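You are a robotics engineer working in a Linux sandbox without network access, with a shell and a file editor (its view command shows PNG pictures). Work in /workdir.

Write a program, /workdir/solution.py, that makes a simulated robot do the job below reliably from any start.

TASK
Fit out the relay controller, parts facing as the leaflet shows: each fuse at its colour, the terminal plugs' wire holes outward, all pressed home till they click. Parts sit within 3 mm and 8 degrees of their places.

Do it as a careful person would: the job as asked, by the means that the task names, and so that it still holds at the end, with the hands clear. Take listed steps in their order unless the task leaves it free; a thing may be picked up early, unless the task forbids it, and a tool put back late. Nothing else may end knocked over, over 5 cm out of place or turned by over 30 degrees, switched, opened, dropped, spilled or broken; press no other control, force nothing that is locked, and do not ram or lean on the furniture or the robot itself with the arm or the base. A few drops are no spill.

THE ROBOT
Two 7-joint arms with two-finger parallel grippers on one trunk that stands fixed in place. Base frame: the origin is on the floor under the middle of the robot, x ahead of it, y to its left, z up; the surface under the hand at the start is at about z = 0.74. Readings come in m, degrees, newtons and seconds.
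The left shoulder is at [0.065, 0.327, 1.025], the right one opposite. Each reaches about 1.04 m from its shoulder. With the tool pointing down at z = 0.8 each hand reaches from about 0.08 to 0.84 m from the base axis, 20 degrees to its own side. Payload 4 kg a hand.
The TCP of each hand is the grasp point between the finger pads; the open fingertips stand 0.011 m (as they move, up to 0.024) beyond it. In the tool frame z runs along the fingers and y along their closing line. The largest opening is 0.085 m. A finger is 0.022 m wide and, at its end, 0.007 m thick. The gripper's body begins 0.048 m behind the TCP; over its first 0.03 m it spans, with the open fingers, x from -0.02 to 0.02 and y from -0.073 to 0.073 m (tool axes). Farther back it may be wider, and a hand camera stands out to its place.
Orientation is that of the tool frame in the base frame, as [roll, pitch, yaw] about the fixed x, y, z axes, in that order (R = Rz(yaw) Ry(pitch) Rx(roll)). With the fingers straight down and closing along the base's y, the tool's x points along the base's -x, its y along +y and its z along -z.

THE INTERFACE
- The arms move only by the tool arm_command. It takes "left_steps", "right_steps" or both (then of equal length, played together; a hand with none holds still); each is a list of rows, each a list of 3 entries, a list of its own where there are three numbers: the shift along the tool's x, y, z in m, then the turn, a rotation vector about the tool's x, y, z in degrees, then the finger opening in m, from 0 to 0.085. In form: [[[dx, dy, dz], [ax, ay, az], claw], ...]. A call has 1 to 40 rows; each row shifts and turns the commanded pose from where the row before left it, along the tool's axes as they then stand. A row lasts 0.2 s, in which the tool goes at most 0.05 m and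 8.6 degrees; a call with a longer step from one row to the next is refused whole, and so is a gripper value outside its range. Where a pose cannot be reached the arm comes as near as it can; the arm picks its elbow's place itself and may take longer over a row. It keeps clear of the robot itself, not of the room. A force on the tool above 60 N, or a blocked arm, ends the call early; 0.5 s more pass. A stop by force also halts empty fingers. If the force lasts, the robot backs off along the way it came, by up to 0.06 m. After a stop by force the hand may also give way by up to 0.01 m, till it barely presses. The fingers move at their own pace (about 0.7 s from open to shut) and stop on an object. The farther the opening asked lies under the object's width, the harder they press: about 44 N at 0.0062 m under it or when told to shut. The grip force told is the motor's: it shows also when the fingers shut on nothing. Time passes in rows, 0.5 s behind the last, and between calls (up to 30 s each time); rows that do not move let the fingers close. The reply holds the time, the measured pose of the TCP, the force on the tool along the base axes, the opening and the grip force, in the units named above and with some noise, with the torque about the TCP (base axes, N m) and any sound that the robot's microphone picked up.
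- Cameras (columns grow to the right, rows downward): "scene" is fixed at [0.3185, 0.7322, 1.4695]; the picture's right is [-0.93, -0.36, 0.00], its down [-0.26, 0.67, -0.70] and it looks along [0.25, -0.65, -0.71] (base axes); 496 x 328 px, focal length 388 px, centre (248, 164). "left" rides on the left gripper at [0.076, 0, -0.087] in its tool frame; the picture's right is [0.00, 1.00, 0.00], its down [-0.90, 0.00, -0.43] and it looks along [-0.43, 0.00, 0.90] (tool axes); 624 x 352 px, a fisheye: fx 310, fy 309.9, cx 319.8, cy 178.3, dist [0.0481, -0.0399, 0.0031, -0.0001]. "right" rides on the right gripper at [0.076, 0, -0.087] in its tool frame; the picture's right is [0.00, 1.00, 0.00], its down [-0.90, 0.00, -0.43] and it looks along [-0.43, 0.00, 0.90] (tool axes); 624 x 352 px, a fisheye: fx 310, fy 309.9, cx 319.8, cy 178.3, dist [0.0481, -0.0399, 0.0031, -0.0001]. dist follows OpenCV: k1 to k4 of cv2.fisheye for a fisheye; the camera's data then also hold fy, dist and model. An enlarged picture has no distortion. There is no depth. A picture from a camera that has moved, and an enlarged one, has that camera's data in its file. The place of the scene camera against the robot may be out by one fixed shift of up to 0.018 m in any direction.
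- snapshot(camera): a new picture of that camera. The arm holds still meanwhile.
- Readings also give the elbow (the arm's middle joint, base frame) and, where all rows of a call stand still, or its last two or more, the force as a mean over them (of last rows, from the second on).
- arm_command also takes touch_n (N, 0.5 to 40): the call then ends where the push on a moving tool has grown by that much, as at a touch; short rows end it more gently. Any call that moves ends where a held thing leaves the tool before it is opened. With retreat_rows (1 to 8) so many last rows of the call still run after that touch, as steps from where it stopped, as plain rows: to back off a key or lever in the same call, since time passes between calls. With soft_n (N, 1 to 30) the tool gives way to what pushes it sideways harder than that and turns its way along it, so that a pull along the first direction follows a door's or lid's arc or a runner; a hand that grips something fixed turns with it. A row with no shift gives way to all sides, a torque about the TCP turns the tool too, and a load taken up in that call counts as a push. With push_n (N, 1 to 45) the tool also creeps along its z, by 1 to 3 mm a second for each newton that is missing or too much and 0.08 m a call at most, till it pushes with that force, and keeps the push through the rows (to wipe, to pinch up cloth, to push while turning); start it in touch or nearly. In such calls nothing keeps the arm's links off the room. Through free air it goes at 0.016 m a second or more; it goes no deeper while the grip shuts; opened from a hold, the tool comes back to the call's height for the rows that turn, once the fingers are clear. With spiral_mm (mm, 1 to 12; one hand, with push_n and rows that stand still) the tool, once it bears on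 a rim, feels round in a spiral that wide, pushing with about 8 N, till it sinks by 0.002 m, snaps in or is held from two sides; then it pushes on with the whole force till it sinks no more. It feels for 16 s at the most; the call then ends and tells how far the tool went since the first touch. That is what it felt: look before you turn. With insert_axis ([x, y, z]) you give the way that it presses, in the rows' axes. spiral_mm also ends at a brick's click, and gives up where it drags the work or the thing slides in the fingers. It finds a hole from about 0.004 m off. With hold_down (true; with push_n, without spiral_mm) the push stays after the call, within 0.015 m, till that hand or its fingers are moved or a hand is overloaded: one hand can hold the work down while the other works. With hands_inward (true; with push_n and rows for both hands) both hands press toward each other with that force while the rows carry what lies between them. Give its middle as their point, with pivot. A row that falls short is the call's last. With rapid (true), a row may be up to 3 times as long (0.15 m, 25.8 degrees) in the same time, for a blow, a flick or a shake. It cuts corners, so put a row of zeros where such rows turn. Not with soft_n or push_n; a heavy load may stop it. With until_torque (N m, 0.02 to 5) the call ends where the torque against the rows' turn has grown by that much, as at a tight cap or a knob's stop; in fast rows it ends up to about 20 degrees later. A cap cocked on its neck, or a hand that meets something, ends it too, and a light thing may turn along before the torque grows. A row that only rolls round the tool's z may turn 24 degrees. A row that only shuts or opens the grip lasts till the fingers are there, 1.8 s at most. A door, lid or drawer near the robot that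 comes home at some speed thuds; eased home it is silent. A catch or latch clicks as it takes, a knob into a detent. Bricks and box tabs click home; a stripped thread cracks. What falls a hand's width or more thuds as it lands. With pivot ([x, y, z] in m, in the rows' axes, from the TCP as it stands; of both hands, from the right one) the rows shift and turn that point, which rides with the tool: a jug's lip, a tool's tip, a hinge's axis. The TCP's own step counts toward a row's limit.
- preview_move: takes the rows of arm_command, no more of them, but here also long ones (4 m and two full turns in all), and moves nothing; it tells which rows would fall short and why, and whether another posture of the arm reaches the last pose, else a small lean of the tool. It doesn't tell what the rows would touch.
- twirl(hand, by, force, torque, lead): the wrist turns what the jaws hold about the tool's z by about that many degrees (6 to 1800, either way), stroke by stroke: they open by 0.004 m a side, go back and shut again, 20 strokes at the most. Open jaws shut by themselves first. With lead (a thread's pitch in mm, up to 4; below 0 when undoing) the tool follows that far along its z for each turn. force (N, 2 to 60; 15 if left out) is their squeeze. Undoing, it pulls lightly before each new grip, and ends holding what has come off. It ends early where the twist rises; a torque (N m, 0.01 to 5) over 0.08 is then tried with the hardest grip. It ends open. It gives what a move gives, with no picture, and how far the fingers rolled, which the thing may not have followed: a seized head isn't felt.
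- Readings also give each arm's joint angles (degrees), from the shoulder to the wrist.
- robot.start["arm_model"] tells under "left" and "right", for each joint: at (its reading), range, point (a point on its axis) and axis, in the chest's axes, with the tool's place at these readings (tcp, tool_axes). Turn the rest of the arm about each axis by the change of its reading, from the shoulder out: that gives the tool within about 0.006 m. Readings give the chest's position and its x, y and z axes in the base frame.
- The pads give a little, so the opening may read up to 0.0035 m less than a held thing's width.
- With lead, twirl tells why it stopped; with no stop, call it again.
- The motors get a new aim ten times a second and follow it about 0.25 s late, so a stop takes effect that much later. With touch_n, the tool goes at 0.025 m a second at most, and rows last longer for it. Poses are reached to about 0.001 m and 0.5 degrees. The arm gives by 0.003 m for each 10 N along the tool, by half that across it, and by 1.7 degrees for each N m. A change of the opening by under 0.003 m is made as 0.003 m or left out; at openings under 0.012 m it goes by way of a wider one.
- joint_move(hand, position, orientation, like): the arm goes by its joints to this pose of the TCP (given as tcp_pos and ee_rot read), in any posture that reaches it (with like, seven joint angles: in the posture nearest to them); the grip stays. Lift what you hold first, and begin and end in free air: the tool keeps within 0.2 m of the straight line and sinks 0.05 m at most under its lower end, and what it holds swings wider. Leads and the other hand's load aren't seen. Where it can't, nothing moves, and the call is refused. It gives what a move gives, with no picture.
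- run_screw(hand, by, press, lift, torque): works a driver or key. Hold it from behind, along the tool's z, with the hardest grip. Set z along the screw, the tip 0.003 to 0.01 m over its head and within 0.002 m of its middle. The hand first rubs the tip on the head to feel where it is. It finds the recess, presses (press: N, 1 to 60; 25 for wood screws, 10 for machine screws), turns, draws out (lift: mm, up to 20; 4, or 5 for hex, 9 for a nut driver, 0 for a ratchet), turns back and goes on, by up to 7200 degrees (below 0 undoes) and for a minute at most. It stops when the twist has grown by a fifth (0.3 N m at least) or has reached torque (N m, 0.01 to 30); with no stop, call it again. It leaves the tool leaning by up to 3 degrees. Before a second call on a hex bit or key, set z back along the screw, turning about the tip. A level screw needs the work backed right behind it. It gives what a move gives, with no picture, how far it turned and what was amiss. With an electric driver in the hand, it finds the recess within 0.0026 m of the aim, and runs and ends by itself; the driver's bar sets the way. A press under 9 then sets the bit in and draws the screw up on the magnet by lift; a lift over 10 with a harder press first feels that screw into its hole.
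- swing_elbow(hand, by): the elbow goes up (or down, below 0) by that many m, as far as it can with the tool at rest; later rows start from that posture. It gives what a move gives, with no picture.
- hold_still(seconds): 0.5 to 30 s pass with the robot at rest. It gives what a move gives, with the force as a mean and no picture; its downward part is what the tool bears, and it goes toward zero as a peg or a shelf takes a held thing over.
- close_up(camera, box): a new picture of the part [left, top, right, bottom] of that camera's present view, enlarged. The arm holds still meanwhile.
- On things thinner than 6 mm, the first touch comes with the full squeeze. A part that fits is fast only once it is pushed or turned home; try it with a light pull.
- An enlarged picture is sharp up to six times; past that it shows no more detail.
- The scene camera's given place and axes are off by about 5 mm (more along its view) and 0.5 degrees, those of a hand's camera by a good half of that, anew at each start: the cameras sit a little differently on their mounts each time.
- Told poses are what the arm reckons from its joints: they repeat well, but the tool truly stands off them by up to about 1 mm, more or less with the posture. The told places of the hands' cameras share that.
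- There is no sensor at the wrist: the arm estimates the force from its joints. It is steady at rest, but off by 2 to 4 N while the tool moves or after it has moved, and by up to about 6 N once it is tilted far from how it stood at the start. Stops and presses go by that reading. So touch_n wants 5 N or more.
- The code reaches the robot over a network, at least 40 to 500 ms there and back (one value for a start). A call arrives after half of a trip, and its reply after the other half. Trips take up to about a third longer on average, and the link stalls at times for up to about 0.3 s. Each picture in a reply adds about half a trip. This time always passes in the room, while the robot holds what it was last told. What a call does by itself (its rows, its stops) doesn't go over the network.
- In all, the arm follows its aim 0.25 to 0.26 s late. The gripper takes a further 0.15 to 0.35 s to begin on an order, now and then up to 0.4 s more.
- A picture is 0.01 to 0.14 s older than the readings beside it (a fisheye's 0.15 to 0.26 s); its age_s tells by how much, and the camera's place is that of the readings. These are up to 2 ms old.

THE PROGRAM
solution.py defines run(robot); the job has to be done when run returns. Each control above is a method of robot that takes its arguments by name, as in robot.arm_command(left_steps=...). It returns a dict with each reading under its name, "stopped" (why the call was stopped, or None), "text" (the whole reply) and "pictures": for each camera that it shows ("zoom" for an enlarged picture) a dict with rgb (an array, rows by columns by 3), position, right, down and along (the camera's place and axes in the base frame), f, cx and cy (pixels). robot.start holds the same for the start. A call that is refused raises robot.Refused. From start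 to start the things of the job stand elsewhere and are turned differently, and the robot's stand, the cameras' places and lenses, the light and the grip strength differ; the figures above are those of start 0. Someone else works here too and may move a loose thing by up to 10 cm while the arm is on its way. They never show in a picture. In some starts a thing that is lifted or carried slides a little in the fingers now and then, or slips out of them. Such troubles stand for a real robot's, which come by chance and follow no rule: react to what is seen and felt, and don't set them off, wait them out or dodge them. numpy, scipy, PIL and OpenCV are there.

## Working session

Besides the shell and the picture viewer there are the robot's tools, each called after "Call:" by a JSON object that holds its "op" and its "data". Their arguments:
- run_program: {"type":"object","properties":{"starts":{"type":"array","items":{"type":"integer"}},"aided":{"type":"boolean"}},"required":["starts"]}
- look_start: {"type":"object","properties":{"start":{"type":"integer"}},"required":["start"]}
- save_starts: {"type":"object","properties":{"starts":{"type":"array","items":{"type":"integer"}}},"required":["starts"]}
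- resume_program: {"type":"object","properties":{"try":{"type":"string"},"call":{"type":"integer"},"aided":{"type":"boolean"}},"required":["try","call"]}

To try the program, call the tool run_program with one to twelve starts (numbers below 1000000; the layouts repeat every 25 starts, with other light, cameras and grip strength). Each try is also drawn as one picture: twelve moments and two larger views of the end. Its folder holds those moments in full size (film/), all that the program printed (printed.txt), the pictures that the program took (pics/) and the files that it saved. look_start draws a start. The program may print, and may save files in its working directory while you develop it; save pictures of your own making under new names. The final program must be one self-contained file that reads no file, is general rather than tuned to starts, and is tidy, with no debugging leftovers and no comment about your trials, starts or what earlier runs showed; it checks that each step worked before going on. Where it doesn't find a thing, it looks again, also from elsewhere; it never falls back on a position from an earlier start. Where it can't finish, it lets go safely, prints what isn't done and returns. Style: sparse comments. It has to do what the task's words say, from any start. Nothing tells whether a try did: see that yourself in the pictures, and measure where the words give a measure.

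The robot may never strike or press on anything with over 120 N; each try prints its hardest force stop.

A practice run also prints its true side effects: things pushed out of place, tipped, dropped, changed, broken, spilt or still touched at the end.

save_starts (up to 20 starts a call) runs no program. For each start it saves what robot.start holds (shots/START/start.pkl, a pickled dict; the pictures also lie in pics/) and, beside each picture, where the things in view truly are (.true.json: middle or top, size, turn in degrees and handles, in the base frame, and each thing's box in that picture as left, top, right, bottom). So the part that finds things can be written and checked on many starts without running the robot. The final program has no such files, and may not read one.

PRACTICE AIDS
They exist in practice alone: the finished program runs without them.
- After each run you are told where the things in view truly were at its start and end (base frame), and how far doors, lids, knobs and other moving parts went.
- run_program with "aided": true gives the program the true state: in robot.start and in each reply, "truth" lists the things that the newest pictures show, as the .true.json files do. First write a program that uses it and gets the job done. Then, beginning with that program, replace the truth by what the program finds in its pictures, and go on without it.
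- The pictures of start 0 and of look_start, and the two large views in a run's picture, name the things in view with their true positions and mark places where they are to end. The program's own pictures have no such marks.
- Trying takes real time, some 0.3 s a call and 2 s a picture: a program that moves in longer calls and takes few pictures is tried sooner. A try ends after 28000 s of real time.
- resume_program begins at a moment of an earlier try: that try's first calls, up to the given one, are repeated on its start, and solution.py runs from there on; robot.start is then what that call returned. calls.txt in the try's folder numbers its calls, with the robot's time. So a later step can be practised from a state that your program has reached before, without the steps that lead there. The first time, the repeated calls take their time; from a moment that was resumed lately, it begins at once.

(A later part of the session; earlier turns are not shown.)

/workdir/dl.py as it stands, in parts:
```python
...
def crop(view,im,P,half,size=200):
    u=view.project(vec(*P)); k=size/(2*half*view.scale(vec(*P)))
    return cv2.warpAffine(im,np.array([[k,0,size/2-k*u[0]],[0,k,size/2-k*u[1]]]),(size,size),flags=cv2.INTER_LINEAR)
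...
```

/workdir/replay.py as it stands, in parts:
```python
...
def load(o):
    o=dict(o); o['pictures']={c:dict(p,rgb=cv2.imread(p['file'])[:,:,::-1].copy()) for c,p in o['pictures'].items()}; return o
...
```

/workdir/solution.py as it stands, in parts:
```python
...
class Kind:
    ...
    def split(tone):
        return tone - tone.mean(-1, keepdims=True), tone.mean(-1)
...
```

Call:
{"op": "run_program", "data": {"starts": [205,206,207,208,209]}}

```text
start 205: the program ran to its end; ended at 1803 s after 939 calls; force stops 0; side effects: none; picture: runs/063_start205/film.png
truly, at the start (base frame, m): red fuse middle [0.605, 0.178, 0.742], turned 91.0 degrees; blue fuse middle [0.627, 0.383, 0.742], turned -64.0 degrees; yellow fuse middle [0.578, 0.146, 0.742], turned 0.0 degrees; green fuse middle [0.58, 0.279, 0.754], turned -90.0 degrees; green terminal plug middle [0.391, 0.36, 0.746], turned -63.0 degrees; green terminal plug middle [0.541, 0.287, 0.746], turned 5.0 degrees; green terminal plug middle [0.33, 0.192, 0.746], turned -92.0 degrees; green terminal plug middle [0.403, 0.099, 0.746], turned -28.0 degrees; blue display module middle [0.431, -0.265, 0.749], turned 63.0 degrees; purple control module middle [0.463, -0.391, 0.749], turned -113.0 degrees; red radio module middle [0.428, -0.119, 0.754], turned -49.0 degrees; white knob middle [0.393, -0.011, 0.748], turned 5.0 degrees; orange relay middle [0.572, 0.437, 0.75], turned 52.0 degrees; orange relay middle [0.678, 0.281, 0.765], turned -82.0 degrees; orange relay middle [0.685, 0.234, 0.765], turned -82.0 degrees; orange relay middle [0.72, 0.149, 0.75], turned 28.0 degrees
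truly, at the end (base frame, m): red fuse middle [0.55, 0.078, 0.764], turned 90.0 degrees; blue fuse middle [0.55, 0.037, 0.764], turned 90.0 degrees; yellow fuse middle [0.55, -0.004, 0.764], turned 90.0 degrees; green fuse middle [0.55, -0.045, 0.764], turned 90.0 degrees; green terminal plug middle [0.506, 0.037, 0.766], turned -90.0 degrees; green terminal plug middle [0.506, -0.045, 0.766], turned -90.0 degrees; green terminal plug middle [0.506, 0.078, 0.766], turned -90.0 degrees; green terminal plug middle [0.506, -0.004, 0.766], turned -90.0 degrees; blue display module middle [0.606, -0.106, 0.764], turned -90.0 degrees; purple control module middle [0.558, -0.106, 0.764], turned -90.0 degrees; red radio module middle [0.51, -0.088, 0.769], turned -90.0 degrees; white knob middle [0.51, -0.128, 0.77], turned -6.0 degrees; orange relay middle [0.598, 0.037, 0.775], turned -90.0 degrees; orange relay middle [0.598, 0.078, 0.775], turned 90.0 degrees; orange relay middle [0.598, -0.004, 0.775], turned -90.0 degrees; orange relay middle [0.598, -0.045, 0.775], turned 90.0 degrees
Setback with the green fuse: the part left the fingers
Setback with the plug: the part left the fingers
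Setback with the plug: the fingers did not close on the plug
Setback with the plug: the part left the fingers
Setback with the plug: the fingers met something on the way
Setback with the plug: the fingers met something on the way
Setback with the plug: the part left the fingers
Setback with the relay: the part left the fingers
All parts are fitted.

start 206: the program ran to its end; ended at 1715 s after 901 calls; force stops 0; side effects: none; picture: runs/063_start206/film.png
truly, at the start (base frame, m): blue fuse middle [0.643, 0.15, 0.742], turned 164.0 degrees; yellow fuse middle [0.566, 0.048, 0.742], turned -179.0 degrees; green fuse middle [0.717, 0.15, 0.742], turned -40.0 degrees; green terminal plug middle [0.589, 0.267, 0.746], turned 123.0 degrees; green terminal plug middle [0.513, 0.171, 0.746], turned -112.0 degrees; green terminal plug middle [0.575, 0.098, 0.746], turned 91.0 degrees; green terminal plug middle [0.439, -0.044, 0.746], turned 108.0 degrees; blue display module middle [0.567, -0.125, 0.749], turned 68.0 degrees; purple control module middle [0.762, -0.3, 0.749], turned -143.0 degrees; red radio module middle [0.53, -0.481, 0.754], turned -113.0 degrees; white knob middle [0.779, -0.521, 0.748], turned 64.0 degrees; orange relay middle [0.755, 0.268, 0.75], turned -35.0 degrees; orange relay middle [0.857, 0.113, 0.75], turned -51.0 degrees; orange relay middle [0.765, 0.081, 0.765], turned -90.0 degrees; orange relay middle [0.726, 0.056, 0.75], turned 84.0 degrees; black plug middle [0.606, 0.359, 0.746], turned -90.0 degrees
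truly, at the end (base frame, m): red fuse middle [0.65, -0.072, 0.764], turned -90.0 degrees; blue fuse middle [0.65, -0.113, 0.764], turned 90.0 degrees; yellow fuse middle [0.65, -0.154, 0.764], turned 90.0 degrees; green fuse middle [0.65, -0.195, 0.764], turned 90.0 degrees; green terminal plug middle [0.606, -0.195, 0.766], turned -90.0 degrees; green terminal plug middle [0.606, -0.072, 0.766], turned -89.0 degrees; green terminal plug middle [0.606, -0.154, 0.766], turned -90.0 degrees; green terminal plug middle [0.606, -0.113, 0.766], turned -90.0 degrees; blue display module middle [0.706, -0.256, 0.764], turned -90.0 degrees; purple control module middle [0.658, -0.256, 0.764], turned -90.0 degrees; red radio module middle [0.61, -0.238, 0.769], turned -90.0 degrees; white knob middle [0.61, -0.278, 0.77], turned -153.0 degrees; orange relay middle [0.698, -0.155, 0.775], turned -90.0 degrees; orange relay middle [0.698, -0.195, 0.775], turned -90.0 degrees; orange relay middle [0.698, -0.072, 0.775], turned -90.0 degrees; orange relay middle [0.698, -0.113, 0.775], turned -90.0 degrees
Setback with the plug: the part left the fingers
All parts are fitted.

start 207: the program ran to its end; ended at 1771 s after 916 calls; force stops 0; side effects: none; picture: runs/063_start207/film.png
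truly, at the start (base frame, m): red fuse middle [0.489, 0.03, 0.742], turned -15.0 degrees; blue fuse middle [0.671, 0.199, 0.742], turned -115.0 degrees; yellow fuse middle [0.645, 0.032, 0.743], turned -120.0 degrees; green fuse middle [0.63, 0.179, 0.754], turned -90.0 degrees; green terminal plug middle [0.49, 0.242, 0.746], turned 171.0 degrees; green terminal plug middle [0.379, 0.052, 0.746], turned 81.0 degrees; green terminal plug middle [0.431, 0.068, 0.746], turned -164.0 degrees; green terminal plug middle [0.713, 0.031, 0.746], turned 2.0 degrees; blue display module middle [0.605, -0.259, 0.752], turned 2.0 degrees; purple control module middle [0.479, -0.326, 0.749], turned -14.0 degrees; red radio module middle [0.707, -0.378, 0.754], turned -113.0 degrees; white knob middle [0.52, -0.43, 0.748], turned 118.0 degrees; orange relay middle [0.723, 0.265, 0.765], turned -92.0 degrees; orange relay middle [0.721, 0.217, 0.765], turned -92.0 degrees; orange relay middle [0.72, 0.169, 0.765], turned -92.0 degrees; orange relay middle [0.728, -0.041, 0.75], turned 111.0 degrees
truly, at the end (base frame, m): red fuse middle [0.6, -0.022, 0.764], turned 90.0 degrees; blue fuse middle [0.6, -0.063, 0.764], turned 90.0 degrees; yellow fuse middle [0.6, -0.104, 0.764], turned 90.0 degrees; green fuse middle [0.6, -0.145, 0.764], turned -90.0 degrees; green terminal plug middle [0.556, -0.104, 0.766], turned -90.0 degrees; green terminal plug middle [0.556, -0.022, 0.766], turned -90.0 degrees; green terminal plug middle [0.556, -0.063, 0.766], turned -90.0 degrees; green terminal plug middle [0.556, -0.145, 0.766], turned -90.0 degrees; blue display module middle [0.656, -0.206, 0.764], turned -90.0 degrees; purple control module middle [0.608, -0.206, 0.764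], turned -90.0 degrees; red radio module middle [0.56, -0.188, 0.769], turned -90.0 degrees; white knob middle [0.56, -0.228, 0.77], turned 157.0 degrees; orange relay middle [0.648, -0.063, 0.775], turned -90.0 degrees; orange relay middle [0.648, -0.104, 0.775], turned -90.0 degrees; orange relay middle [0.648, -0.022, 0.775], turned -90.0 degrees; orange relay middle [0.648, -0.145, 0.775], turned 90.0 degrees
Setback with the yellow fuse: the fingers did not close on the yellow fuse
Setback with the yellow fuse: the yellow fuse does not stand in its socket
Setback with the relay: the hand did not get there
Setback with the relay: the hand did not get there
All parts are fitted.

start 208: the program ran to its end; ended at 2006 s after 1060 calls; force stops 0; side effects: none; picture: runs/063_start208/film.png
truly, at the start (base frame, m): red fuse middle [0.58, 0.231, 0.754], turned -90.0 degrees; blue fuse middle [0.58, 0.327, 0.754], turned -90.0 degrees; yellow fuse middle [0.434, 0.052, 0.742], turned 159.0 degrees; green fuse middle [0.606, 0.268, 0.742], turned 104.0 degrees; green terminal plug middle [0.56, 0.382, 0.746], turned 94.0 degrees; green terminal plug middle [0.355, 0.19, 0.746], turned 95.0 degrees; green terminal plug middle [0.432, 0.167, 0.746], turned 9.0 degrees; green terminal plug middle [0.465, 0.109, 0.746], turned 84.0 degrees; blue display module middle [0.695, -0.009, 0.749], turned -167.0 degrees; purple control module middle [0.698, -0.178, 0.749], turned -41.0 degrees; red radio module middle [0.529, -0.232, 0.754], turned 135.0 degrees; white knob middle [0.405, -0.244, 0.748], turned 168.0 degrees; orange relay middle [0.732, 0.387, 0.75], turned 114.0 degrees; orange relay middle [0.786, 0.245, 0.75], turned -92.0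 degrees; orange relay middle [0.62, 0.228, 0.75], turned -3.0 degrees; orange relay middle [0.692, 0.087, 0.75], turned 163.0 degrees
truly, at the end (base frame, m): red fuse middle [0.55, 0.078, 0.764], turned -90.0 degrees; blue fuse middle [0.55, 0.037, 0.764], turned -90.0 degrees; yellow fuse middle [0.55, -0.004, 0.764], turned 90.0 degrees; green fuse middle [0.55, -0.045, 0.764], turned 90.0 degrees; green terminal plug middle [0.506, -0.045, 0.766], turned -90.0 degrees; green terminal plug middle [0.506, 0.078, 0.766], turned -90.0 degrees; green terminal plug middle [0.506, 0.037, 0.766], turned -90.0 degrees; green terminal plug middle [0.506, -0.004, 0.766], turned -91.0 degrees; blue display module middle [0.606, -0.106, 0.764], turned -90.0 degrees; purple control module middle [0.558, -0.106, 0.764], turned -90.0 degrees; red radio module middle [0.51, -0.088, 0.769], turned -90.0 degrees; white knob middle [0.51, -0.128, 0.77], turned 123.0 degrees; orange relay middle [0.598, -0.003, 0.775], turned 90.0 degrees; orange relay middle [0.598, -0.046, 0.775], turned -90.0 degrees; orange relay middle [0.598, 0.078, 0.775], turned -90.0 degrees; orange relay middle [0.598, 0.036, 0.775], turned -90.0 degrees
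Setback with the green fuse: the part left the fingers
All parts are fitted.

start 209: the program ran to its end; ended at 1584 s after 814 calls; force stops 0; side effects: none; picture: runs/063_start209/film.png
truly, at the start (base frame, m): red fuse middle [0.551, 0.236, 0.742], turned -164.0 degrees; blue fuse middle [0.495, 0.425, 0.742], turned -57.0 degrees; yellow fuse middle [0.612, 0.189, 0.742], turned 131.0 degrees; green fuse middle [0.613, 0.26, 0.742], turned 118.0 degrees; green terminal plug middle [0.372, 0.317, 0.746], turned -146.0 degrees; green terminal plug middle [0.455, 0.3, 0.746], turned 18.0 degrees; green terminal plug middle [0.448, 0.224, 0.746], turned 17.0 degrees; green terminal plug middle [0.423, 0.066, 0.746], turned -2.0 degrees; blue display module middle [0.465, 0.066, 0.749], turned -72.0 degrees; purple control module middle [0.706, -0.132, 0.749], turned 7.0 degrees; red radio module middle [0.526, -0.231, 0.754], turned 60.0 degrees; white knob middle [0.671, -0.445, 0.748], turned 138.0 degrees; orange relay middle [0.665, 0.327, 0.765], turned -90.0 degrees; orange relay middle [0.771, 0.276, 0.75], turned -135.0 degrees; orange relay middle [0.714, 0.181, 0.75], turned 93.0 degrees; orange relay middle [0.68, 0.004, 0.75], turned 42.0 degrees
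truly, at the end (base frame, m): red fuse middle [0.55, 0.078, 0.764], turned -90.0 degrees; blue fuse middle [0.55, 0.037, 0.764], turned 90.0 degrees; yellow fuse middle [0.55, -0.004, 0.764], turned 90.0 degrees; green fuse middle [0.55, -0.045, 0.764], turned -90.0 degrees; green terminal plug middle [0.506, 0.078, 0.766], turned -90.0 degrees; green terminal plug middle [0.506, -0.045, 0.766], turned -90.0 degrees; green terminal plug middle [0.506, -0.004, 0.766], turned -89.0 degrees; green terminal plug middle [0.506, 0.037, 0.766], turned -90.0 degrees; blue display module middle [0.606, -0.106, 0.764], turned -90.0 degrees; purple control module middle [0.558, -0.106, 0.764], turned -90.0 degrees; red radio module middle [0.51, -0.088, 0.769], turned -90.0 degrees; white knob middle [0.51, -0.128, 0.77], turned -59.0 degrees; orange relay middle [0.598, 0.078, 0.775], turned -90.0 degrees; orange relay middle [0.598, -0.045, 0.775], turned -90.0 degrees; orange relay middle [0.598, -0.003, 0.775], turned 90.0 degrees; orange relay middle [0.598, 0.038, 0.775], turned -90.0 degrees
Setback with the yellow fuse: out of reach
Setback with the plug: the part left the fingers
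Setback with the plug: the plug does not stand in its socket
Setback with the relay: the part left the fingers
All parts are fitted.
```

View /workdir/runs/063_start205/film.png

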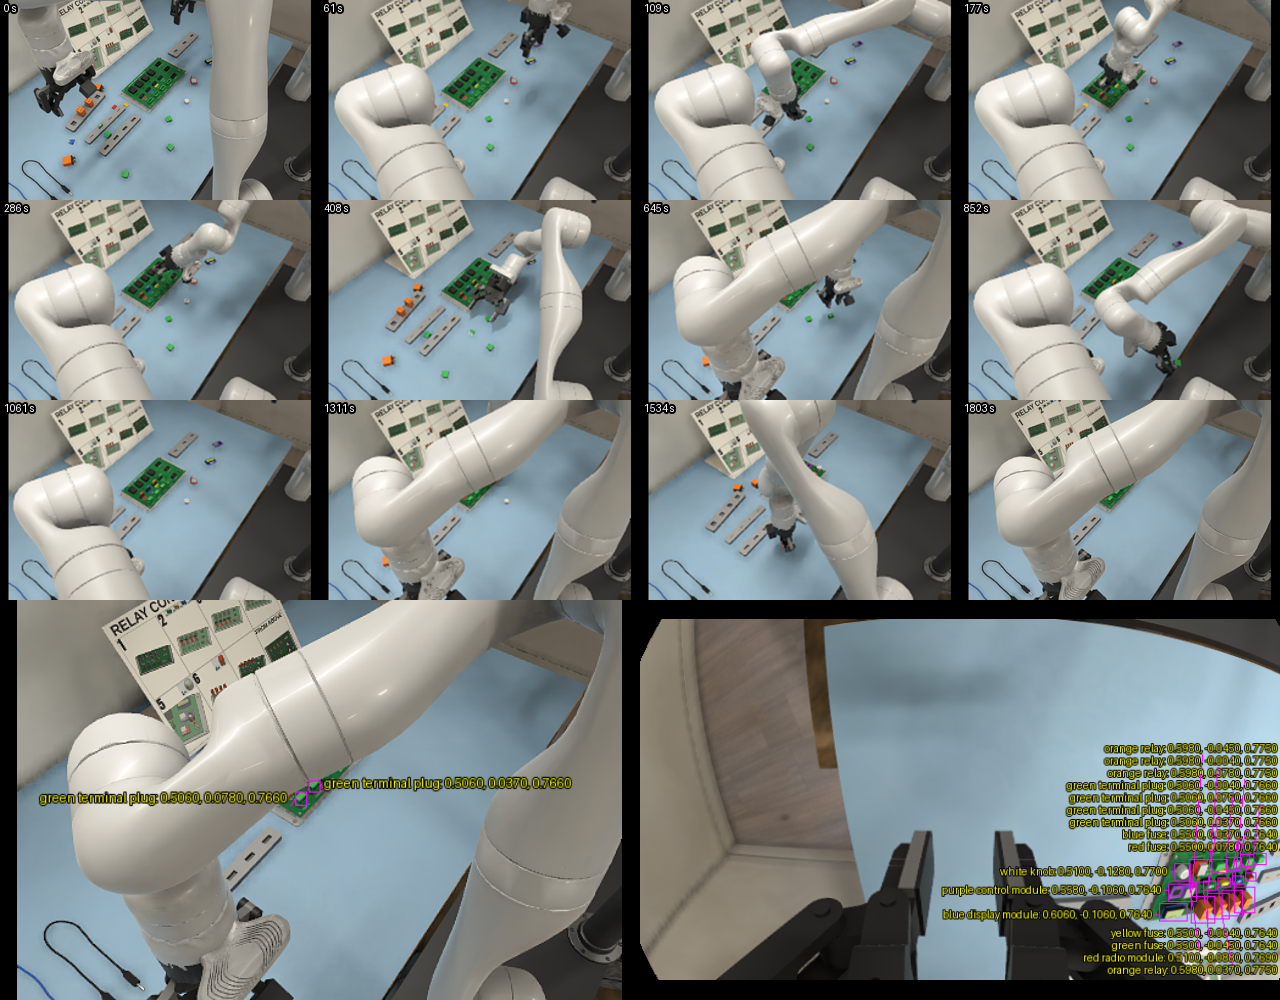

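```bash
cd /workdir && md5sum solution.py && wc -l solution.py && grep -nE "open\(|imwrite|imread|pickle|truth|\.save|np\.load|import " solution.py; echo ---; grep -nE "#" solution.py | head -80; echo ---; grep -n "print(" solution.py; echo ---; for s in 200 201 202 203 204; do echo $s; cat runs/062_start$s/printed.txt; done; ls runs/063_start209 runs/063_start209/pics | tail -20
```

```text
f6c49e8c1801700bc43483696308cd1a  solution.py
2272 solution.py
2:from collections import Counter, namedtuple
3:from contextlib import suppress
4:from functools import cache, cached_property
5:from itertools import islice, product
7:import cv2
8:import numpy as np
9:from scipy import ndimage
10:from scipy.optimize import linear_sum_assignment
11:from scipy.spatial import ConvexHull, KDTree
12:from scipy.spatial.transform import Rotation
---
19:# Each stuff's colour, how much its brightness varies and how glossy it is.
117:# ---------------------------------------------------------------- arm kinematics
229:# ---------------------------------------------------------------- shapes
375:# ---------------------------------------------------------------- the parts and the furniture
466:# The board's origin is the middle of its top; its plugs' side is -y.
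503:# ---------------------------------------------------------------- pictures
655:# ---------------------------------------------------------------- the gripper
698:# ---------------------------------------------------------------- finding the furniture
819:# ---------------------------------------------------------------- finding the parts
956:            # Before the board, only the upward faces of a green part stand out.
1140:# ---------------------------------------------------------------- planning grips and moves
1156:    # From and to in x, from and to in |y|, and how far behind the fingertips: pads, bars, knuckles, links, body, camera.
1186:    # The rounded fingertips ride up over thin blades unless they reach well past them.
1420:# ---------------------------------------------------------------- the arms
1459:# Place in the tool's frame and radius of the balls that enclose the hand.
1463:# For each newton of a straight push down the arm gives way upward and, by a share of that, away from its shoulder.
1666:        # The camera's told place strays a little from the tool's, by which the moves are made.
1694:# ---------------------------------------------------------------- the job
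1696:# Where the tool stands against its aim when a tenon bears on a socket's rim.
1723:    # Hand, y, and the stops along x with the hand's lean.
1760:    # ------------------------------------------------------------ looking
1901:    # ------------------------------------------------------------ picking and putting down
2065:    # ------------------------------------------------------------ fitting
2075:            # A part that sits higher in the fingers than it looked also sits nearer to the camera.
2175:    # ------------------------------------------------------------ the whole
---
2198:            print(f"Setback with the {part.name}: {trouble}")
2270:        print(f"Stopped by {error!r}")
2272:    print("Not fitted: " + ", ".join(job.undone()) if job.undone() else "All parts are fitted.")
---
200
All parts are fitted.
201
Setback with the yellow fuse: the hand did not get there
Setback with the yellow fuse: the fingers did not close on the yellow fuse
Setback with the plug: the part left the fingers
Setback with the plug: the part left the fingers
Setback with the display module: the part does not enter its socket
Setback with the relay: the part left the fingers
All parts are fitted.
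202
Setback with the blue fuse: the fingers did not close on the blue fuse
All parts are fitted.
203
Setback with the yellow fuse: the part left the fingers
Setback with the plug: the plug does not stand in its socket
Setback with the plug: the part left the fingers
Setback with the relay: the part does not enter its socket
Not fitted: plug
204
Setback with the relay: the hand did not get there
Setback with the relay: the part does not enter its socket
All parts are fitted.
801_zoom.json
801_zoom.png
812_zoom.json
812_zoom.png
816_zoom.json
816_zoom.png
819_zoom.json
819_zoom.png
829_zoom.json
829_zoom.png
840_zoom.json
840_zoom.png
843_zoom.json
843_zoom.png
853_zoom.json
853_zoom.png
856_zoom.json
856_zoom.png
869_zoom.json
869_zoom.png
```

```bash
cd /workdir && ls runs/063_start209/pics | grep png | tail -8; sed -n 375,502p solution.py | grep -n -i -E "knob|relay" ; ls | head -80; grep -c "left the fingers" runs/062_start20*/printed.txt runs/063_start20*/printed.txt
```

```text
816_zoom.png
819_zoom.png
829_zoom.png
840_zoom.png
843_zoom.png
853_zoom.png
856_zoom.png
869_zoom.png
87:PARTS["knob"] = Kind([block("metal", 19, (0, 11), bevel=0.2), block("metal", 18, (11, 15.7), bevel=1),
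89:PARTS["relay"] = Kind([block("orange", (21, 27), (3, 31), bevel=1), block("black", (21, 26.7), (0, 3), bevel=0.3),
101:            *((name, (*at, 10)) for name, at in MODULE_PLACES.items()), ("knob", (108, -50, 9)),
102:            *(("relay", (x, 38, 11)) for x in COLUMNS)]
__pycache__
a.txt
ab.sh
b.txt
board_fit.pkl
board_fit2.pkl
board_fit3.pkl
board_fit4.pkl
body.py
calib.pkl
cat.py
colours.pkl
dev2.py
devlib.py
dl.py
fin.py
final.sh
fit_board.py
fit_board2.py
fit_board3.py
fit_board4.py
fit_fing.py
fit_parts.py
fit_racks.py
fitm.py
found_a.pkl
found_b.pkl
furn_a.pkl
furn_b.pkl
gs.py
hooks.py
hs.py
jm.pkl
lg.py
lst.py
mk.sh
mont.py
old_vision.py
ortho.py
parts_fit.pkl
pics
pk.py
rec.py
replay.py
runs
sh.py
shots
sm.sh
solution.py
solution_v5_clean.py
solution_v6_clean.py
solution_v7_clean.py
src
src_v1
src_v2
src_v3
src_v4
src_v5
src_v6
src_v7
st0.pkl
st0.py
start0
t1.py
t10.py
t11.py
t12.py
t13.py
t14.py
t15.py
t16.py
t17.py
t18.py
t2.py
t20.py
t21.py
t22.py
t23.py
t24.py
t25.py
runs/062_start200/printed.txt:0
runs/062_start201/printed.txt:3
runs/062_start202/printed.txt:0
runs/062_start203/printed.txt:2
runs/062_start204/printed.txt:0
runs/063_start205/printed.txt:5
runs/063_start206/printed.txt:1
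runs/063_start207/printed.txt:0
runs/063_start208/printed.txt:1
runs/063_start209/printed.txt:2
```

View /workdir/runs/063_start209/pics/869_zoom.png

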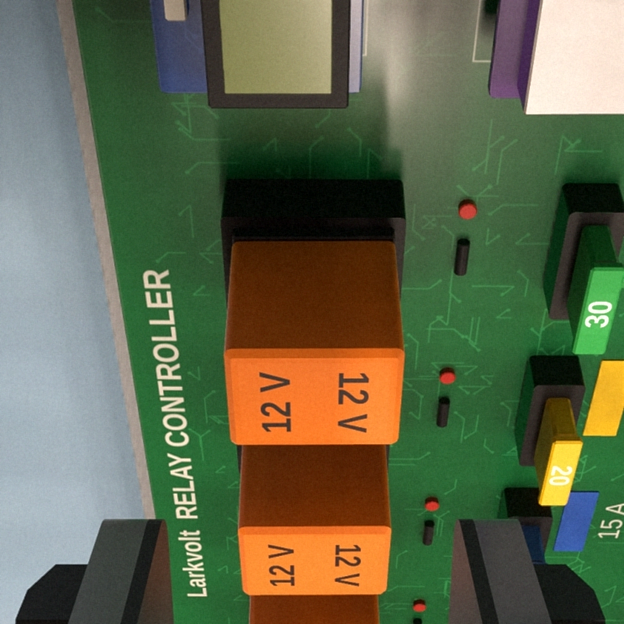

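```bash
cd /workdir && sed -n 461,464p solution.py && python3 - <<'E'
import json,glob,numpy as np
from PIL import Image
tiles=[]
for run,k in (("063_start209",[0.51,-0.128,0.779]),("063_start208",[0.51,-0.128,0.779]),("063_start207",[0.56,-0.228,0.779])):
    got=[]
    for f in sorted(glob.glob(f"runs/{run}/pics/*_zoom.json"),key=lambda s:int(s.split('/')[-1].split('_')[0])):
        d=json.load(open(f))
        d=d.get("camera",d) if isinstance(d.get("camera"),dict) else d
        try:
            p=np.array(k)-np.array(d["position"]); z=p@np.array(d["along"])
            u=d["cx"]+d["f"]*(p@np.array(d["right"]))/z; v=d["cy"]+d["f"]*(p@np.array(d["down"]))/z
        except Exception as e:
            print(d.keys()); break
        im=Image.open(f[:-4]+"png")
        r=d["f"]*0.022/z
        if z>0 and r<u<im.width-r and r<v<im.height-r and r>35: got.append((f,im.crop((int(u-r),int(v-r),int(u+r),int(v+r))).resize((300,300))))
    print(run,[g[0].split('/')[-1] for g in got[-2:]])
    tiles+= [g[1] for g in got[-2:]]
M=Image.new("RGB",(900,600))
for i,t in enumerate(tiles): M.paste(t,((i//2)*300,(i%2)*300))
M.save("knob_check.png")
E
```

```text
PARTS["knob"] = Kind([block("metal", 19, (0, 11), bevel=0.2), block("metal", 18, (11, 15.7), bevel=1),
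                      block("metal", 13, (15.7,)), block("black", 6.5, (0,))], range(0, 360, 15))
PARTS["relay"] = Kind([block("orange", (21, 27), (3, 31), bevel=1), block("black", (21, 26.7), (0, 3), bevel=0.3),
                       *(block("brass", (4.9, 1.3), (-9, 0), (x, y)) for x in (-5.2, 5.2) for y in (-7, 7))], (0, 180))
063_start209 ['674_zoom.json', '798_zoom.json']
063_start208 ['894_zoom.json', '1029_zoom.json']
063_start207 ['769_zoom.json', '835_zoom.json']
```

View /workdir/knob_check.png

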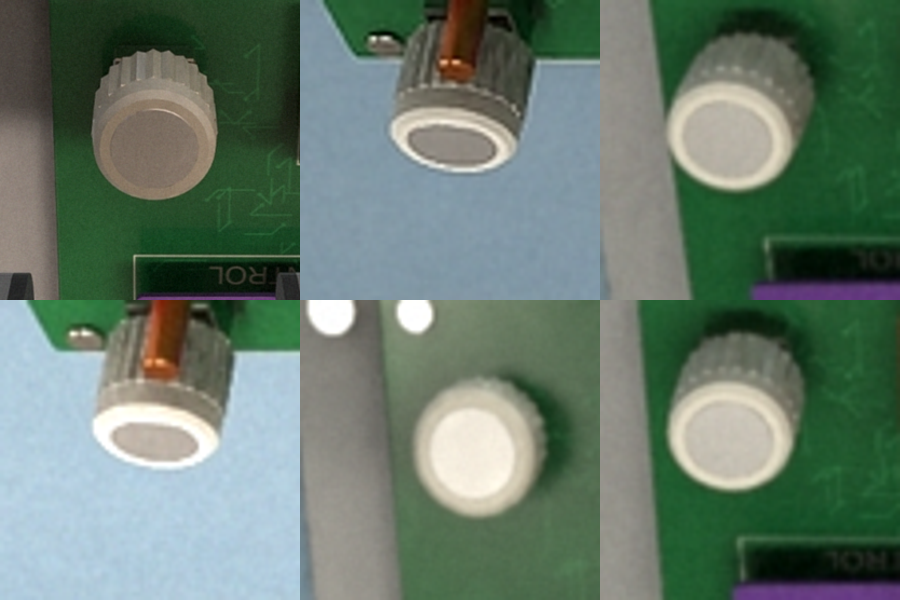

